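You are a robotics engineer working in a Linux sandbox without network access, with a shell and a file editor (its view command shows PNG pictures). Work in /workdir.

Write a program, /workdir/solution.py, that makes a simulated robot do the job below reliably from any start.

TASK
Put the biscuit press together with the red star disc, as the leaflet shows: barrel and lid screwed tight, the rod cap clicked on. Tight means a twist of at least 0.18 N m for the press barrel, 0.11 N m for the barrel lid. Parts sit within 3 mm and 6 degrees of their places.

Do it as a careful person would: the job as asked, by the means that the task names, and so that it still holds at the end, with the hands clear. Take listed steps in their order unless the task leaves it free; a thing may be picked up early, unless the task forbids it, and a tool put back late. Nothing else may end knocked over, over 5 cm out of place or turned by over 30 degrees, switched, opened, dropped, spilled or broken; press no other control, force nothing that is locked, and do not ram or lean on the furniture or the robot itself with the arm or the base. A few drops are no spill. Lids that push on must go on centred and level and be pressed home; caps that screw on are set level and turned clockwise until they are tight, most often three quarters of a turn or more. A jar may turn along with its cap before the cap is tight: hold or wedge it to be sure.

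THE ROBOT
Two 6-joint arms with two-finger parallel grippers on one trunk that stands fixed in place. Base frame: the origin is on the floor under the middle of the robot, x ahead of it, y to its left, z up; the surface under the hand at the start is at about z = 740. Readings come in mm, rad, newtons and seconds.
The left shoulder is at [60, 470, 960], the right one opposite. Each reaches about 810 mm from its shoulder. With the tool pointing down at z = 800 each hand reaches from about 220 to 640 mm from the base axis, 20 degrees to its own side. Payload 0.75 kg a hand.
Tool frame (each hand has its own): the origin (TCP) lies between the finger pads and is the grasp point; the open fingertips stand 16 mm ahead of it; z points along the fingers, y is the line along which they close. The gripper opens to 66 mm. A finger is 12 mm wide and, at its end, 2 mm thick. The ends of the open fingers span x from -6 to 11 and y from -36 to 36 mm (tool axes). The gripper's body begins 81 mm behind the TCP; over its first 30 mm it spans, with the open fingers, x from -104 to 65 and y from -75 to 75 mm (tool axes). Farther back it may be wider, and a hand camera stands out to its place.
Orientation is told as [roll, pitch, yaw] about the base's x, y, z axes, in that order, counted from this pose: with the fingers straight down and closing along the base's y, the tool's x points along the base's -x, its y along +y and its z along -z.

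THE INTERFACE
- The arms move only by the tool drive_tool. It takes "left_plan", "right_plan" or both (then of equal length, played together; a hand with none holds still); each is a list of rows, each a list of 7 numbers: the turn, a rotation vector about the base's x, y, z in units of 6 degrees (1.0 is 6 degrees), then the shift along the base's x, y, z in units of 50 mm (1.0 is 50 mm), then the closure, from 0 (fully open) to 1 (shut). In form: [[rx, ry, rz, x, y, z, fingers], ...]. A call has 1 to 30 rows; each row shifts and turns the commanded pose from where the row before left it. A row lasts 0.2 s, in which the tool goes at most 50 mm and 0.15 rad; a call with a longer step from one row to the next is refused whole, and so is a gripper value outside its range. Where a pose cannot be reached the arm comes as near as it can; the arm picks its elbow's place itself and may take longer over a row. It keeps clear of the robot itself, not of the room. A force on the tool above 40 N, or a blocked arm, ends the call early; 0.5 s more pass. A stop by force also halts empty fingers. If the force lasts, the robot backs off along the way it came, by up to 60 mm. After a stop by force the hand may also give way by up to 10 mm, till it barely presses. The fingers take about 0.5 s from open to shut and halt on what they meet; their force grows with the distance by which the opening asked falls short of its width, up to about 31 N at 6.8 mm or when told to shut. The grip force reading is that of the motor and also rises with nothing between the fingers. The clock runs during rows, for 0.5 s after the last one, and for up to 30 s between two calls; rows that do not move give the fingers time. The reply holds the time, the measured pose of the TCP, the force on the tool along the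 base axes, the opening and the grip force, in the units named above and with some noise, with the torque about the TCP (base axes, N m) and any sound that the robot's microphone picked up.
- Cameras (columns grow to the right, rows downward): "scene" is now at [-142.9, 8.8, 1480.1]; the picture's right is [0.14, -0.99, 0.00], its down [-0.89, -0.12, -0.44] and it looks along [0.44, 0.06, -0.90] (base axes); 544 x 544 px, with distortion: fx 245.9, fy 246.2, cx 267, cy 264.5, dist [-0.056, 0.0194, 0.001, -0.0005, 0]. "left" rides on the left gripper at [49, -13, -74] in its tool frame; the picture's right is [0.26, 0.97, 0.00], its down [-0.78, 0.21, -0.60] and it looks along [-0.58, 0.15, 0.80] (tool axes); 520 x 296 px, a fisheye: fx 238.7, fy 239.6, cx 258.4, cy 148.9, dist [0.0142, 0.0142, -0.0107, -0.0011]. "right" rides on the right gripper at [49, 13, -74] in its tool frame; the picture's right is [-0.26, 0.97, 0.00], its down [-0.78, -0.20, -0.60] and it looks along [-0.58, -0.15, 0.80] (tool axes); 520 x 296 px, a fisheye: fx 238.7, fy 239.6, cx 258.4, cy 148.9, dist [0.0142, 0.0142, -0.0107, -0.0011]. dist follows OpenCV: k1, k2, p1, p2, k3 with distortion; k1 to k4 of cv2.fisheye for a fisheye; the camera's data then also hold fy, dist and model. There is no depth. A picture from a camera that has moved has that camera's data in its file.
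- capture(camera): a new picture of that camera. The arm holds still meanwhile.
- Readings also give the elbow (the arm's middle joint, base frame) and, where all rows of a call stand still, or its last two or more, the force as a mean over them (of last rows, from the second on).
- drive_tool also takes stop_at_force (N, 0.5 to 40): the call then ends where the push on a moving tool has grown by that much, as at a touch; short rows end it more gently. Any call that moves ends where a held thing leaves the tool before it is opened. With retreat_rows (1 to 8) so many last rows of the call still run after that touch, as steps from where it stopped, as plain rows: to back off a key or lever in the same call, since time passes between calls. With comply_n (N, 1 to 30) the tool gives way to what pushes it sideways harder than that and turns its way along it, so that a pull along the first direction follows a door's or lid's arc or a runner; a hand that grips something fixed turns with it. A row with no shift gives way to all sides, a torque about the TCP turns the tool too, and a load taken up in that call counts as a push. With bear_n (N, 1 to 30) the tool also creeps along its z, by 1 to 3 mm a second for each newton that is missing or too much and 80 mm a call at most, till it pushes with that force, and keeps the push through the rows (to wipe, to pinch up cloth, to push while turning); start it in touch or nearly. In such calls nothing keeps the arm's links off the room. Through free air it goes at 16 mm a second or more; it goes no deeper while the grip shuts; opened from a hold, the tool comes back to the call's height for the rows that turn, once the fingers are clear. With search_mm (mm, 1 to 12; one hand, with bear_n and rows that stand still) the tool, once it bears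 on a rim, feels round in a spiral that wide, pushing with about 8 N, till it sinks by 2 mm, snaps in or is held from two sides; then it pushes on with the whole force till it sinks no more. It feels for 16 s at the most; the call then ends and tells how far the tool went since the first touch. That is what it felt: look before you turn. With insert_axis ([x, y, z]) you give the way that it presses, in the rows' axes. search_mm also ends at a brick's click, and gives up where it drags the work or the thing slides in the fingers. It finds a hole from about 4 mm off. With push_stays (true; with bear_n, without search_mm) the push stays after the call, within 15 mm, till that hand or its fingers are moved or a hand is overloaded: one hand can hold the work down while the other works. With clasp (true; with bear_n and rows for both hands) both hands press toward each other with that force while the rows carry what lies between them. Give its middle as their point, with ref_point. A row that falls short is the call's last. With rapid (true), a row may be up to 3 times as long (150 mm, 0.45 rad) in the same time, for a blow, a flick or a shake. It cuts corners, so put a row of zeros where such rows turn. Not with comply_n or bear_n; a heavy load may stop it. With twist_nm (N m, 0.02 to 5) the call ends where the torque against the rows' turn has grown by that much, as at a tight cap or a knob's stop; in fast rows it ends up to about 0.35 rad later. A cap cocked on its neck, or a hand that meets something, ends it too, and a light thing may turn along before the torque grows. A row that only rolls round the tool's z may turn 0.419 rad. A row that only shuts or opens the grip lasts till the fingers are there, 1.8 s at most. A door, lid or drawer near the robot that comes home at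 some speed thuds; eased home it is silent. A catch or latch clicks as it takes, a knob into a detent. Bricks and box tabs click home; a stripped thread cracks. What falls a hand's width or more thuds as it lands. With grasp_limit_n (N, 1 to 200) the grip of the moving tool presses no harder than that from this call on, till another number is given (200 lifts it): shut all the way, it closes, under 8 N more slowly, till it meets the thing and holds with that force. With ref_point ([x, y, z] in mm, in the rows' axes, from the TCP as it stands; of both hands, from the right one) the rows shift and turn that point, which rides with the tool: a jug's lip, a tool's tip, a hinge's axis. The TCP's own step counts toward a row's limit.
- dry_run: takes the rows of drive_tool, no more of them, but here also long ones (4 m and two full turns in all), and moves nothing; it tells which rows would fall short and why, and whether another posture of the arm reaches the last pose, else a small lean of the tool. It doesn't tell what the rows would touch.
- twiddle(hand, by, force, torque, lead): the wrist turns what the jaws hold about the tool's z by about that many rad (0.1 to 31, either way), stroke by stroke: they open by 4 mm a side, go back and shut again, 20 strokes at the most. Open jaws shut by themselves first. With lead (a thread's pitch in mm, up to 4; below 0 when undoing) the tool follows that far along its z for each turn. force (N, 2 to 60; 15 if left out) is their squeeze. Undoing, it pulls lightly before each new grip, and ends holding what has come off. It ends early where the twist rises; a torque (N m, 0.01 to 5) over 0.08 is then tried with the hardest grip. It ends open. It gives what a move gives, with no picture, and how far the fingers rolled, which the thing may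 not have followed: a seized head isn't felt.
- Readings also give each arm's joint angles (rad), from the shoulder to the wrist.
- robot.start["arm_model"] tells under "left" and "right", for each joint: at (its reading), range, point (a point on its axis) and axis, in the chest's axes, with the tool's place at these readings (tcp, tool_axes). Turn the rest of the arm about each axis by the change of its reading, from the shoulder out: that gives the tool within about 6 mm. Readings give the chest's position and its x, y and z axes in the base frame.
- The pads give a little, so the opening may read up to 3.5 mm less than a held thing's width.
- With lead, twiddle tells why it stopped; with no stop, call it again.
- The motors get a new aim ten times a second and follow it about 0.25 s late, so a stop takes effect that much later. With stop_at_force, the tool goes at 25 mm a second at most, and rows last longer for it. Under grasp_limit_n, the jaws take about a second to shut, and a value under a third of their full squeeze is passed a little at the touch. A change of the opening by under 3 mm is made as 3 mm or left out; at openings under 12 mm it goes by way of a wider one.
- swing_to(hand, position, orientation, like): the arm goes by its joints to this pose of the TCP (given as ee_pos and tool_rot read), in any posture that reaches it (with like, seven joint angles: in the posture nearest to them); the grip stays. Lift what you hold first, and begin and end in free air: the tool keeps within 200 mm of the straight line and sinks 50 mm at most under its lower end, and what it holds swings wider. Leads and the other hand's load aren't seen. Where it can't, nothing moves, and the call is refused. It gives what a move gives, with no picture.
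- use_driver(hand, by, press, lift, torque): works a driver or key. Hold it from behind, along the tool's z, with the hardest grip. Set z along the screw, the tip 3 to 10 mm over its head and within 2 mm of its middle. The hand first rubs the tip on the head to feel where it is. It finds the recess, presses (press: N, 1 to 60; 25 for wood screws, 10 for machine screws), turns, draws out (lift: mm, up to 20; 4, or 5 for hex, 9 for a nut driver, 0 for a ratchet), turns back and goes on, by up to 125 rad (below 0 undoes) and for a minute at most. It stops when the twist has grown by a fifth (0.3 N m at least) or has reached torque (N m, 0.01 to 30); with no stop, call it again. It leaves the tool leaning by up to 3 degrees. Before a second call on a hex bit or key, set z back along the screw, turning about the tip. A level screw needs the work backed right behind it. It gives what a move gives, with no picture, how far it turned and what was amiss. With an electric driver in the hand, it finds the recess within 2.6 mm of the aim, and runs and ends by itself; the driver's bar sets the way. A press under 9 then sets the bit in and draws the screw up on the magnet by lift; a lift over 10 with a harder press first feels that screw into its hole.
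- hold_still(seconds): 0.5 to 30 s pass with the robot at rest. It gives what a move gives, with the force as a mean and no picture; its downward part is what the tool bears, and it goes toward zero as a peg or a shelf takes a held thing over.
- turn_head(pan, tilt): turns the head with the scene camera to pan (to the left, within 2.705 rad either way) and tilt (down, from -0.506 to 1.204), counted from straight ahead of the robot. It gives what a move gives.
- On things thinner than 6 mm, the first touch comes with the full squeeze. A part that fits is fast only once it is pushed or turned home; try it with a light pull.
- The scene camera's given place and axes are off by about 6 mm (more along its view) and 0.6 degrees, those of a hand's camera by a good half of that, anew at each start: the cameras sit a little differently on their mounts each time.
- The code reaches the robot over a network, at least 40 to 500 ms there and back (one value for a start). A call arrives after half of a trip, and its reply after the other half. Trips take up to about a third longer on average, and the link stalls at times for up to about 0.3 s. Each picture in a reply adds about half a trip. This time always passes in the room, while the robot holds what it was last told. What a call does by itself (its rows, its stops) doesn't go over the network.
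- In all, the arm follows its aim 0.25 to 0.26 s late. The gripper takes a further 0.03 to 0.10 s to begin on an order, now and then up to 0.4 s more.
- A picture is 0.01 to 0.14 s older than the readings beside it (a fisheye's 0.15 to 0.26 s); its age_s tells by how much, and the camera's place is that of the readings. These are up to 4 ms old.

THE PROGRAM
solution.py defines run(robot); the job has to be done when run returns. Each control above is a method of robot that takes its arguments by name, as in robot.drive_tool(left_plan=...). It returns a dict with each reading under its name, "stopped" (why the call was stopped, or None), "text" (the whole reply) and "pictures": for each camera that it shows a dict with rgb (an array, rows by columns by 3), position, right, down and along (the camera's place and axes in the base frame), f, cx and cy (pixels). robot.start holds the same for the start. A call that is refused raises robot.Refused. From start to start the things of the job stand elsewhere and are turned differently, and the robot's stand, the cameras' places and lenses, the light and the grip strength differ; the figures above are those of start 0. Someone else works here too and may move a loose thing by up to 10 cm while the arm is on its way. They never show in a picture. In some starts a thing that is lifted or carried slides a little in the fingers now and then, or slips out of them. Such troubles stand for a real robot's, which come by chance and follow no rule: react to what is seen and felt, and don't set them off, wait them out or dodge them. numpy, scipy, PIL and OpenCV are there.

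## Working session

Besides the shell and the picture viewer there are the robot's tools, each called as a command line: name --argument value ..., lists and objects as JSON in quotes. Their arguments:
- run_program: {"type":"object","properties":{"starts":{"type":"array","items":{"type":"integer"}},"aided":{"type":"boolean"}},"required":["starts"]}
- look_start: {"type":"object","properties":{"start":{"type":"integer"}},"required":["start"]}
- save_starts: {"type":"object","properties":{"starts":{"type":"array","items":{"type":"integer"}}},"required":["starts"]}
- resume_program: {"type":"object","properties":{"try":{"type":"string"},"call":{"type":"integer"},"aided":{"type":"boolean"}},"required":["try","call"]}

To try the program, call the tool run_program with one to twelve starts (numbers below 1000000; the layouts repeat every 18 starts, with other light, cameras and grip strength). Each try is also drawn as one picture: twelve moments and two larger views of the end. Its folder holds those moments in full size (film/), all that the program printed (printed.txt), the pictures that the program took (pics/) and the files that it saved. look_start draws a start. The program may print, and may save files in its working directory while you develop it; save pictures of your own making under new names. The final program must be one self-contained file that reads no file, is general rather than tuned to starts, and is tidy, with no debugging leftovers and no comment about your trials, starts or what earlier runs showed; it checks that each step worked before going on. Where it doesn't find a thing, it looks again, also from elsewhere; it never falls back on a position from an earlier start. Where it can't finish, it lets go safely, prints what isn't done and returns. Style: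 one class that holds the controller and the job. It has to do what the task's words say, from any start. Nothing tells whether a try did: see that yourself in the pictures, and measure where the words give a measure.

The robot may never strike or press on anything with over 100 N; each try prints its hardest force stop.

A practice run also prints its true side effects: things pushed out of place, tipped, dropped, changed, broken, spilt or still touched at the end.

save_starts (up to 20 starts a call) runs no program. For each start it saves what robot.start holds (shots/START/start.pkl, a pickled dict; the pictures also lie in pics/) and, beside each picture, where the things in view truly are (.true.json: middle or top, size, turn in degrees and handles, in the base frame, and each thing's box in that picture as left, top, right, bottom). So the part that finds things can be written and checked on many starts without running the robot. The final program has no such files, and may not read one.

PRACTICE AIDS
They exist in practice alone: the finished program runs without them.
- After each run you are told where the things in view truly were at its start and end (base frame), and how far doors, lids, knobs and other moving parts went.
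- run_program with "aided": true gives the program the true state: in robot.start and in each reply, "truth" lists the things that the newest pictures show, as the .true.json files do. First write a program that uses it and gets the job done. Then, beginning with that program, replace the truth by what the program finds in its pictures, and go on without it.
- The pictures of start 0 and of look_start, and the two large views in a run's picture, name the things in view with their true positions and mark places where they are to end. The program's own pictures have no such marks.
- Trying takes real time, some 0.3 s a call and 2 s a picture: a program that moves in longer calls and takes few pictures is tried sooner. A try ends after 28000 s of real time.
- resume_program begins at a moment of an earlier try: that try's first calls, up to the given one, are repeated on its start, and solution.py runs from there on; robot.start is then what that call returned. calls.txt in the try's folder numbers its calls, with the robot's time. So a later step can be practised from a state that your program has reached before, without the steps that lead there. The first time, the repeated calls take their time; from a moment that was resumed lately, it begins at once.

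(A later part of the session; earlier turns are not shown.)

View /workdir/v/a.png

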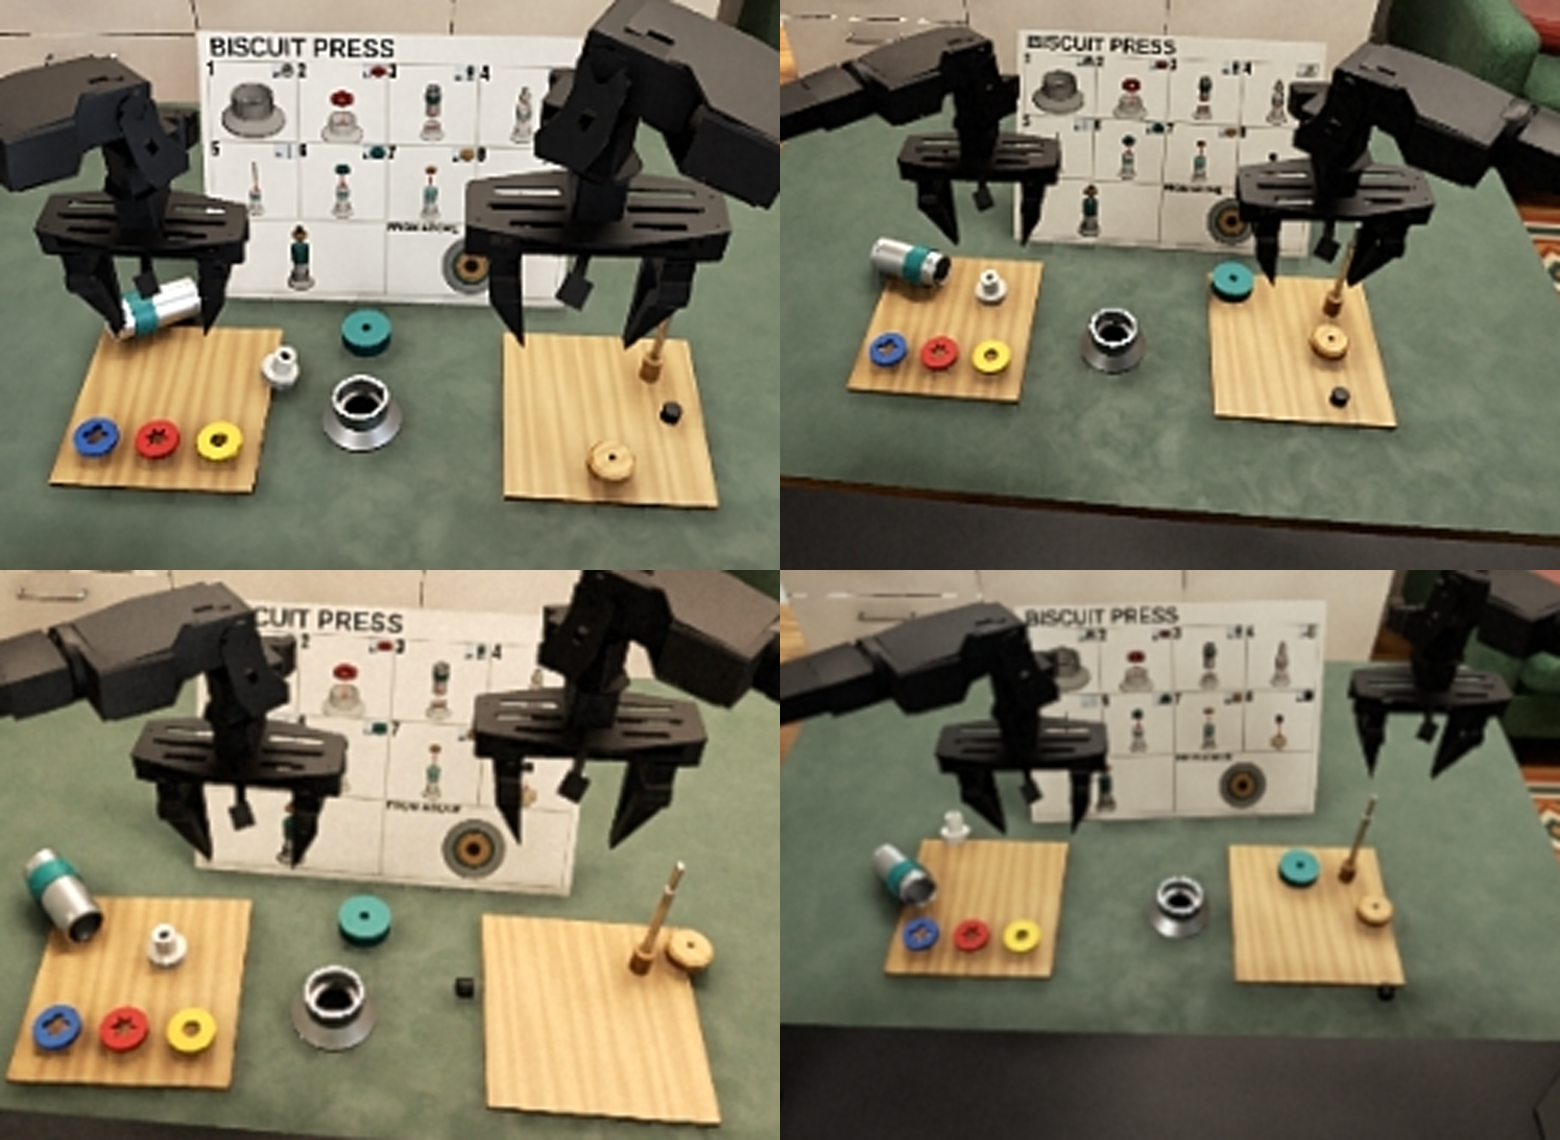

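```bash
cd /workdir; cat > base.py <<'E'
import numpy as np, cv2, pickle, time
from scipy.spatial.transform import Rotation as Rot
R0=np.diag([-1.,1.,-1.])
def rpy(r,p,y): return Rot.from_euler('xyz',[r,p,y]).as_matrix()@R0
def rpyd(r,p,y): return rpy(*np.radians([r,p,y]))
def to_rpy(R): return Rot.from_matrix(R@R0).as_euler('xyz')
def rv(R): return Rot.from_matrix(R).as_rotvec()
def rm(v): return Rot.from_rotvec(v).as_matrix()
np.set_printoptions(precision=1,suppress=True,linewidth=200)
class B:
    def __init__(s,robot):
        s.r=robot; s.last=robot.start; s.log=[]; s.n=0
        s.cmd={h:s.pose(h) for h in('left','right')}; s.g={h:1-s.last[h+'_width']/66 if s.last[h+'_width']<65 else 0. for h in('left','right')}
    def pose(s,h): return np.array(s.last[h+'_ee_pos'],float),rpy(*s.last[h+'_tool_rot'])
    def note(s,rep,tag):
        s.last=rep; s.log.append((tag,rep)); return rep
    def rows(s,h,p,R,g,step=40,rs=0.14,n=None):
        p0,Ra=s.cmd[h]; d=np.array(p,float)-p0; w=rv(R@Ra.T)
        n=n or int(max(1,np.ceil(np.linalg.norm(d)/step),np.ceil(np.linalg.norm(w)/rs)))
        return [[*(w/n/np.radians(6)),*(d/n/50),g]]*n
    def move(s,h,p=None,R=None,g=None,step=40,rs=.14,hold=0,**kw):
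        p=s.cmd[h][0] if p is None else np.array(p,float); R=s.cmd[h][1] if R is None else R
        g=s.g[h] if g is None else g
        rows=s.rows(h,p,R,g,step,rs)+[[0,0,0,0,0,0,g]]*hold
        rows=[[float(x) for x in r] for r in rows]
        for i in range(0,len(rows),30):
            rep=s.note(s.r.drive_tool(**{h+'_plan':rows[i:i+30]},**kw),'move')
            if rep['stopped']: break
        s.cmd[h]=(p,R); s.g[h]=g
        q,Q=s.pose(h)
        print(h,'cmd',p,np.degrees(to_rpy(R)),'err',q-p,np.degrees(rv(Q@R.T)),'F',rep[h+'_ft_force'],'T',rep[h+'_ft_torque'],'w',rep[h+'_width'],rep['stopped'],'pics',list(rep.get('pictures',{})),'t',rep['time'])
        return rep
    def cap(s,c):
        rep=s.note(s.r.capture(camera=c),'cap'); return rep['pictures'][c]
    def save(s): pickle.dump(s.log,open('log.pkl','wb'))
E
cat base.py > solution.py; cat >> solution.py <<'E'
def run(robot):
    b=B(robot)
    print(robot.start.keys(), dir(robot))
    r=b.move('left',[300,400,1000],rpyd(0,0,0)); print(r['text'])
    b.move('right',[300,-350,1020],rpyd(0,0,0))
    print(b.note(robot.turn_head(pan=0.1,tilt=0.85),'head')['text'])
    b.cap('scene'); print(b.last['text'], b.last.keys())
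    for y,z in ((-70,960),(60,960),(60,880),(-70,880)):
        b.move('right',[500,y,z],rpyd(0,-40,10)); b.cap('right')
    b.move('right',[300,-250,1020],rpyd(0,0,0))
    for y,z in ((200,960),(200,880)):
        b.move('left',[500,y,z],rpyd(0,-40,-10)); b.cap('left')
    b.move('left',[330,102,860],rpyd(0,0,0)); b.cap('left')
    b.move('left',[360,102,810],rpyd(0,0,0)); b.cap('left')
    b.move('left',[290,290,830],rpyd(0,0,0)); b.cap('left')
    b.move('left',[290,290,795],rpyd(0,0,0)); b.cap('left')
    b.move('left',[424,386,850],rpyd(0,0,0)); b.cap('left')
    b.move('left',[450,222,830],rpyd(0,0,0)); b.cap('left')
    b.move('left',[300,350,950],rpyd(0,0,0))
    b.move('right',[277,-72,810],rpyd(0,0,0)); b.cap('right')
    b.move('right',[361,-84,800],rpyd(0,0,0)); b.cap('right')
    b.move('right',[427,-48,810],rpyd(0,0,0)); b.cap('right')
    b.move('right',[300,-80,900],rpyd(0,0,0))
    b.move('right',[320,-205,900],rpyd(0,-30,0)); b.cap('right')
    b.save()
E
```

```text
(no output)
```

run_program --starts '[0]' --aided true

```text
start 0: the program ran to its end; ended at 46 s after 39 calls; force stops 0; side effects: none; picture: runs/003_start0/film.png
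truly, at the start (base frame, mm): biscuit press foot ring middle [360.0, 102.0, 760.0], turned -166.0 degrees; red star disc middle [290.0, 290.0, 760.0], turned -90.0 degrees; piston middle [470.0, 222.0, 765.0], turned -105.0 degrees; plunger rod middle [405.0, -205.0, 827.0], turned -90.0 degrees; wooden palm grip middle [277.0, -72.0, 760.0], turned -72.0 degrees; press barrel middle [424.0, 386.0, 773.0], turned -26.0 degrees; barrel lid middle [427.0, -48.0, 758.0], turned -13.0 degrees; rod cap middle [361.0, -84.0, 756.0], turned -23.0 degrees; parts board middle [350.0, 290.0, 748.0], turned -90.0 degrees; yellow round disc middle [290.0, 225.0, 760.0], turned -90.0 degrees; blue flower disc middle [290.0, 355.0, 760.0], turned -90.0 degrees; parts board middle [350.0, -150.0, 759.0], turned -90.0 degrees; leaflet middle [610.0, 70.0, 873.0], turned -90.0 degrees
truly, at the end (base frame, mm): biscuit press foot ring middle [280.0, 121.0, 760.0], turned -163.0 degrees; red star disc middle [290.0, 290.0, 760.0], turned -90.0 degrees; piston middle [470.0, 222.0, 765.0], turned -105.0 degrees; plunger rod middle [405.0, -205.0, 827.0], turned -90.0 degrees; wooden palm grip middle [277.0, -72.0, 760.0], turned -72.0 degrees; press barrel middle [424.0, 386.0, 773.0], turned -26.0 degrees; barrel lid middle [427.0, -48.0, 758.0], turned -13.0 degrees; rod cap middle [361.0, -84.0, 756.0], turned -23.0 degrees; parts board middle [350.0, -150.0, 759.0], turned -90.0 degrees; blue flower disc middle [290.0, 355.0, 760.0], turned -90.0 degrees; parts board middle [350.0, 290.0, 748.0], turned -90.0 degrees; yellow round disc middle [290.0, 225.0, 760.0], turned -90.0 degrees; leaflet middle [610.0, 70.0, 873.0], turned -90.0 degrees
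pics [] t 10.3
right cmd [500.  60. 880.] [ -0. -40.  10.] err [ -3.6 -11.7 -24.9] [-1.5  1.5  0.5] F [5.2, 7.7, -1.7] T [-0.04, 0.05, 0.0] w 66.0 None pics [] t 12.1
right cmd [500. -70. 880.] [ -0. -40.  10.] err [ -4.6  -8.8 -19.8] [-1.2  1.6  0.6] F [3.3, 3.6, -1.5] T [-0.02, 0.04, -0.05] w 66.0 None pics [] t 14.1
right cmd [ 300. -250. 1020.] [0. 0. 0.] err [ 2.6 -4.1 -0.4] [0.  0.  0.2] F [1.5, 2.5, 1.1] T [0.06, -0.06, -0.01] w 66.0 None pics [] t 16.9
left cmd [500. 200. 960.] [  0. -40. -10.] err [-5.2  6.8  1.4] [-0.1  0.5 -0.1] F [-1.9, 2.5, -0.2] T [0.08, 0.06, 0.09] w 66.0 None pics [] t 19.3
left cmd [500. 200. 880.] [  0. -40. -10.] err [0.4 3.  6.7] [-0.8 -0.5  0.1] F [0.9, -0.2, 0.1] T [0.02, -0.04, 0.04] w 66.0 None pics [] t 20.9
left cmd [330. 102. 860.] [0. 0. 0.] err [1.3 7.3 2.9] [ 0.2 -0.9 -0.2] F [-3.6, 3.0, 0.2] T [-0.1, -0.06, -0.03] w 66.0 None pics [] t 23.4
left cmd [360. 102. 810.] [0. 0. 0.] err [-4.8  6.2  2.3] [ 0.5 -0.3  0. ] F [-1.6, 2.6, 0.8] T [0.1, 0.04, 0.01] w 66.0 None pics [] t 25.0
left cmd [290. 290. 830.] [0. 0. 0.] err [-2.  -0.4 -3.2] [ 0.6  0.3 -0.1] F [2.5, -2.4, -1.0] T [0.05, 0.08, -0.03] w 66.0 None pics [] t 27.4
left cmd [290. 290. 795.] [0. 0. 0.] err [ 0.8 -1.5  8.5] [-0.6 -1.1 -0.1] F [1.9, -0.4, 0.7] T [0.06, 0.07, 0.0] w 66.0 None pics [] t 28.9
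left cmd [424. 386. 850.] [0. 0. 0.] err [-4.7 -1.2  1.9] [-0.3 -0.5 -0.2] F [-3.5, 0.9, 0.3] T [-0.02, -0.08, 0.0] w 66.0 None pics [] t 31.1
left cmd [450. 222. 830.] [0. 0. 0.] err [-2.3  6.1  1.6] [-0.3 -0.3  0.1] F [-3.7, 0.7, -1.0] T [-0.04, -0.05, 0.01] w 66.0 None pics [] t 33.4
left cmd [300. 350. 950.] [0. 0. 0.] err [ 4.9 -1.7 -1.5] [-0.1 -0.1 -0. ] F [2.8, -2.3, 0.0] T [-0.04, -0.09, 0.02] w 66.0 None pics [] t 35.8
right cmd [277. -72. 810.] [0. 0. 0.] err [ -3.2 -13.4   3.8] [0.  0.  0.2] F [-1.7, -3.6, 1.1] T [-0.08, 0.09, 0.01] w 66.0 None pics [] t 38.0
right cmd [361. -84. 800.] [0. 0. 0.] err [ -6.7 -11.7   2.7] [ 0.2 -0.2  0.3] F [-3.5, -3.3, 0.8] T [0.07, -0.03, -0.03] w 66.0 None pics [] t 39.9
right cmd [427. -48. 810.] [0. 0. 0.] err [ -6.7 -13.6  -0.7] [ 0.1 -0.1  0.2] F [-3.0, -4.5, 0.3] T [0.03, -0.06, 0.0] w 66.0 None pics [] t 41.5
right cmd [300. -80. 900.] [0. 0. 0.] err [ -0.6  -9.  -10.8] [-0.7  0.5  0.3] F [2.4, 3.3, -0.3] T [0.06, -0.06, 0.0] w 66.0 None pics [] t 43.5
right cmd [ 320. -205.  900.] [  0. -30.   0.] err [-4.7 -8.  -2.5] [-0.5  0.9  0.1] F [1.2, 2.6, -1.9] T [-0.07, 0.02, -0.03] w 66.0 None pics [] t 45.1
```

```bash
cd /workdir/runs/003_start0; ls . pics film; head -c 5000 printed.txt; cat calls.txt | head -20
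```

```text
.:
calls.txt
film
film.png
log.pkl
pics
printed.txt
solution.py

film:
00_0s.png
01_5s.png
02_5s.png
03_5s.png
04_11s.png
05_17s.png
06_23s.png
07_29s.png
08_36s.png
09_36s.png
10_41s.png
11_46s.png

pics:
000_left.json
000_left.png
000_right.json
000_right.png
000_scene.json
000_scene.png
005_scene.json
005_scene.png
007_right.json
007_right.png
009_right.json
009_right.png
012_right.json
012_right.png
014_right.json
014_right.png
018_left.json
018_left.png
020_left.json
020_left.png
023_left.json
023_left.png
025_left.json
025_left.png
027_left.json
027_left.png
030_left.json
030_left.png
032_left.json
032_left.png
034_left.json
034_left.png
038_right.json
038_right.png
040_right.json
040_right.png
043_right.json
043_right.png
046_right.json
046_right.png
dict_keys(['stopped', 'text', 'time', 'left_ee_pos', 'left_tool_rot', 'left_ft_force', 'left_ft_torque', 'left_width', 'left_grasp_force', 'left_joint angles', 'left_elbow', 'right_ee_pos', 'right_tool_rot', 'right_ft_force', 'right_ft_torque', 'right_width', 'right_grasp_force', 'right_joint angles', 'right_elbow', 'chest position', 'chest axes', 'head pan, tilt', 'truth', 'pictures', 'arm_model']) ['Refused', '__class__', '__copy__', '__deepcopy__', '__delattr__', '__dict__', '__dir__', '__doc__', '__eq__', '__firstlineno__', '__format__', '__ge__', '__getattr__', '__getattribute__', '__getstate__', '__gt__', '__hash__', '__init__', '__init_subclass__', '__le__', '__lt__', '__module__', '__ne__', '__new__', '__reduce__', '__reduce_ex__', '__repr__', '__setattr__', '__sizeof__', '__static_attributes__', '__str__', '__subclasshook__', '__weakref__', '_answer', '_n', 'start']
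left cmd [ 300.  400. 1000.] [0. 0. 0.] err [ 4.  -3.1  1.5] [0.2 0.5 0.1] F [2.6, -0.3, 1.3] T [0.06, 0.07, 0.0] w 66.0 None pics [] t 1.5
time: 1.5
left_ee_pos: [304.0, 396.9, 1001.5]
left_tool_rot: [0.004, 0.009, 0.002]
left_ft_force: [2.6, -0.3, 1.3]
left_ft_torque: [0.06, 0.07, 0.0]
left_width: 66.0
left_grasp_force: 0.2
left_joint angles: [0.291, -0.316, 0.0, 2.096, 0.0, 1.372, 0.291]
left_elbow: [25.0, 480.9, 1264.0]
right_ee_pos: [276.2, -88.1, 1059.7]
right_tool_rot: [-0.012, 0.005, 0.002]
right_ft_force: [0.7, -0.6, 0.6]
right_ft_torque: [0.0, 0.01, 0.0]
right_width: 66.0
right_grasp_force: 0.1
right_joint angles: [1.056, 0.29, 0.0, 1.185, 0.0, 1.681, 1.052]
right_elbow: [130.0, -346.0, 1231.1]
left joints allow a turn about the tool's z of: [3.316, -2.793]
chest position: [0.1, 0.2, 960.1]
chest axes: [[1.0, 0.0, 0.0], [0.0, 1.0, 0.0], [0.0, 0.0, 1.0]]
head pan, tilt: [0.136, 1.114]
right cmd [ 300. -350. 1020.] [0. 0. 0.] err [-0.2  4.1  1.8] [-0.1  0.9  0.2] F [3.5, 1.4, 1.2] T [-0.06, 0.07, -0.02] w 66.0 None pics [] t 3.7
time: 5.2
left_ee_pos: [301.9, 398.6, 1000.3]
left_tool_rot: [0.002, 0.01, 0.004]
left_ft_force: [3.0, -0.9, 0.2]
left_ft_torque: [0.05, 0.1, 0.02]
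left_width: 66.0
left_grasp_force: 0.1
left_joint angles: [0.286, -0.323, 0.0, 2.107, 0.002, 1.368, 0.288]
left_elbow: [23.0, 480.9, 1263.1]
right_ee_pos: [299.7, -347.4, 1021.6]
right_tool_rot: [0.003, 0.016, 0.0]
right_ft_force: [1.9, 1.0, 0.6]
right_ft_torque: [-0.05, 0.05, 0.0]
right_width: 66.0
right_grasp_force: 0.0
right_joint angles: [0.464, -0.278, 0.0, 1.995, 0.01, 1.438, 0.461]
right_elbow: [38.0, -480.9, 1265.1]
chest position: [0.1, 0.2, 960.1]
chest axes: [[1.0, 0.0, 0.0], [0.0, 1.0, 0.0], [0.0, 0.0, 1.0]]
head pan, tilt: [0.099, 0.85]
taken dict_keys(['stopped', 'text', 'taken', 'truth', 'pictures'])
right cmd [500. -70. 960.] [ -0. -40.  10.] err [-5.1 -8.1 -0.3] [-0.1  1.   0.5] F [-2.3, -3.4, -0.2] T [-0.07, 0.06, -0.06] w 66.0 None pics [] t 8.2
right cmd [500.  60. 960.] [ -0. -40.  10.] err [ -2.1 -10.6  -0.4] [0.1 0.3 0.7] F [-2.4, -3.8, 0.0] T [0.0, -0.06, 0.02] w 66.0 None pics [] t 10.3
right cmd [500.  60. 880.] [ -0. -40.  10.] err [ -3.6 -11.7 -24.9] [-1.5  1.5  0.5] F [5.2, 7.7, -1.7] T [-0.04, 0.05, 0.0] w 66.0 None pics [] t 12.1
right cmd [500. -70. 880.] [ -0. -40.  10.] err [ -4.6  -8.8 -19.8] [-1.2  1.6  0.6] F [3.3, 3.6, -1.5] T [-0.02, 0.04, -0.05] w 66.0 None pics [] t 14.1
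right cmd [ 300. -250. 1020.] [0. 0. 0.] err [ 2.6 -4.1 -0.4] [0.  0.  0.2] F [1.5, 2.5, 1.1] T [0.06, -0.06, -0.01] w 66.0 None pics [] t 16.9
left cmd [500. 200. 960.] [  0. -40. -10.] err [-5.2  6.8  1.4] [-0.1  0.5 -0.1] F [-1.9, 2.5, -0.2] T [0.08, 0.06, 0.09] w 66.0 None pics [] t 19.3
left cmd [500. 200. 880.] [  0. -40. -10.] err [0.4 3.  6.7] [-0.8 -0.5  0.1] F [0.9, -0.2, 0.1] T [0.02, -0.04, 0.04] w 66.0 None pics [] t 20.9
left cmd [330. 102. 860.] [0. 0. 0.] err [1.3 7.3 2.9] [ 0.2 -0.9 -0.2] F [-3.6, 3.0, 0.2] T [-0.1, -0.06, -0.03] w 66.0 None pics [] t 23.4
left cmd [360. 102. 810.] [0. 0. 0.] err [-4.8  6.2  2.3] [ 0.5 -0.3  0. ] F [-1.6, 2.6, 0.8] T [0.1, 0.04, 0.01] w 66.0 None pics [] t 25.0
left cmd [290. 290. 830.] [0. 0. 0.] err [-2.  -0.4 -3.2] [ 0.6  0.3 -0.1] F [2.5, -2.4, -1.0] T [0.05, 0.08, -0.03] w 66.0 None pics [] t 27.4
left cmd [290. 290. 795.] [0. 0. 0.] err [ 0.8 -1.5  8.5] [-0.6 -1.1 -0.1] F [1.9, -0.4, 0.7] T [0.06, 0.07, 0.0] w 66.0 None pics [] t 28.9
left cmd [424. 386. 850.] [0. 0. 0.] err [-4.7 -1.2  1.9] [-0.3 -0.5 -0.2] F [-3.5, 0.9, 0.3] T [-0.02, -0.08, 0.0] w 66.0 None pics [] t 31.1
left cmd [450. 222. 830.] [0. 0. 0.] err [-2.3  6.1  1.6] [-0.3 -0.3  0.1] F [-3.7, 0.7, -1.0] T [-0.04, -0.05, 0.01] w 66.0 None pics [] t 33.4
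left cmd [300. 350. 950.] [0. 0. 0.] err [ 4.9 -1.7 -1.5] [-0.1 -0.1 -0. ] F [2.8, -2.3, 0.0] T [-0.04, -0.09, 0.02] w 66.0 None pics [] t 35.8
right cmd [277. -72. 810.] [0. 0. 0.] err [ -3.2 -13.4   3.8] [0.  0.  0.2] F [-1.7, -3.6, 1.1] T [-0.08, 0.09, 0.01] w 66.0 None pics [] t 38.0
right cmd [361. -84. 800.] [0. 0. 0.] err [ -6.7 -11.7   2.7] [ 0.2 -0.2  0.3] F [-3.5, -3.3, 0.81 1.5 s drive_tool
2 3.7 s drive_tool
3 5.2 s turn_head
4 5.4 s capture
5 8.2 s drive_tool
6 8.5 s capture
7 10.3 s drive_tool
8 10.6 s capture
9 12.1 s drive_tool
10 12.4 s capture
11 14.1 s drive_tool
12 14.4 s capture
13 16.9 s drive_tool
14 19.3 s drive_tool
15 19.6 s capture
16 20.9 s drive_tool
17 21.2 s capture
18 23.4 s drive_tool
19 23.7 s capture
20 25.0 s drive_tool
```

View /workdir/runs/003_start0/film.png

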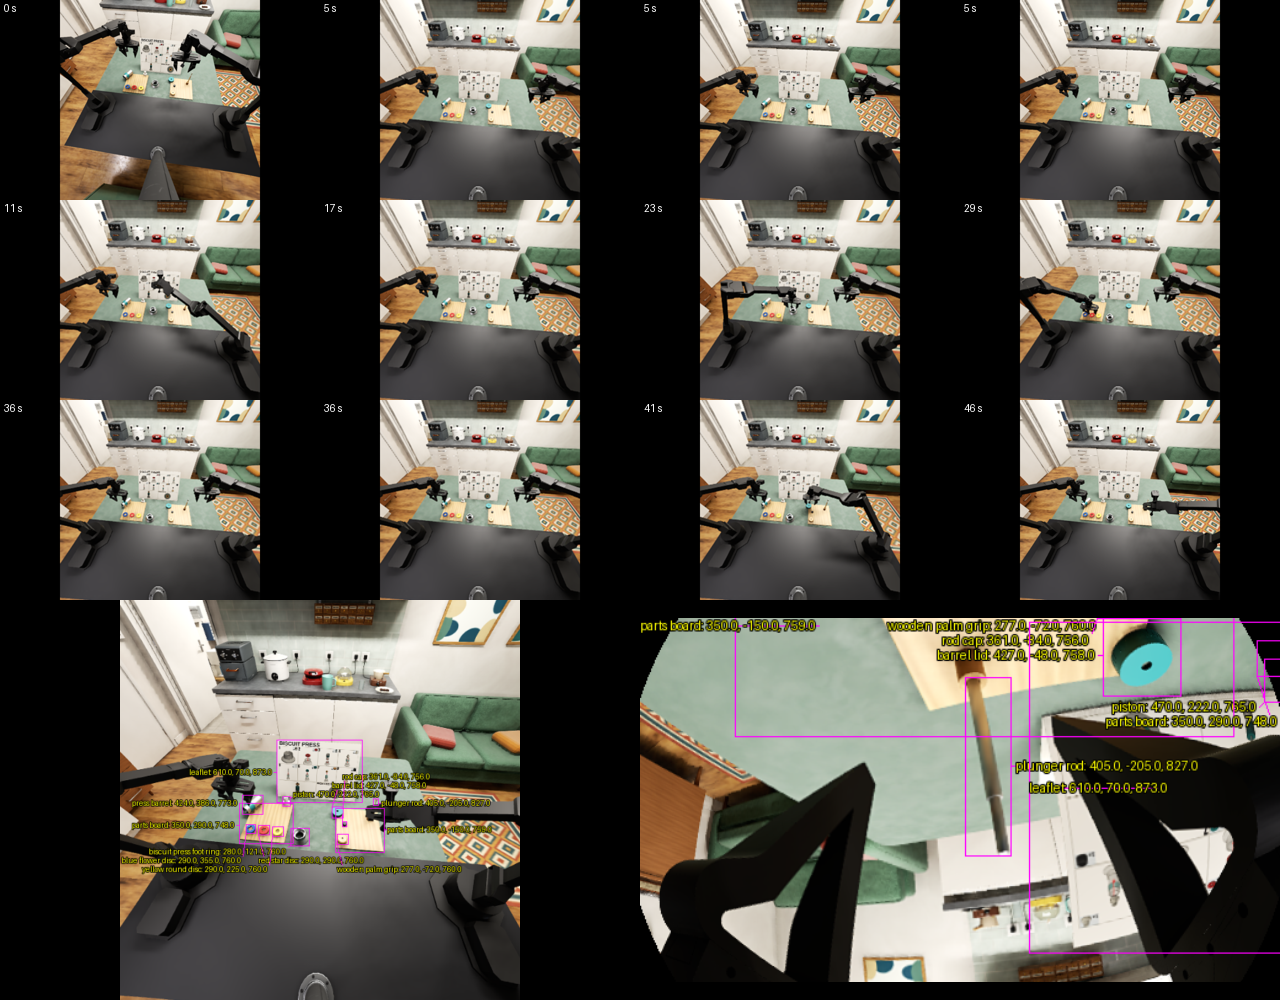

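```bash
cd /workdir; cat > mont.py <<'E'
import sys,cv2,numpy as np,glob
# mont.py out cols scale rot files...
out,cols,sc,rot=sys.argv[1],int(sys.argv[2]),float(sys.argv[3]),int(sys.argv[4])
ims=[]
for f in sys.argv[5:]:
    im=cv2.imread(f)
    if rot and im.shape[0]==296: im=im[::-1,::-1].copy()
    im=cv2.resize(im,None,fx=sc,fy=sc,interpolation=cv2.INTER_CUBIC)
    cv2.putText(im,f.split('/')[-1][:-4],(5,15),0,.5,(0,255,255),1)
    ims.append(im)
H=max(i.shape[0] for i in ims);W=max(i.shape[1] for i in ims)
ims=[np.pad(i,((0,H-i.shape[0]),(0,W-i.shape[1]),(0,0))) for i in ims]
while len(ims)%cols: ims.append(ims[0]*0)
cv2.imwrite(out,np.vstack([np.hstack(ims[i:i+cols]) for i in range(0,len(ims),cols)]))
E
P=runs/003_start0/pics; python3 mont.py v/a.png 2 1.8 1 $P/009_right.png $P/007_right.png $P/012_right.png $P/014_right.png $P/018_left.png $P/020_left.png;  python3 mont.py v/b.png 2 1.6 1 $P/023_left.png $P/025_left.png $P/027_left.png $P/030_left.png $P/032_left.png $P/034_left.png $P/038_right.png $P/040_right.png
```

```text
(no output)
```

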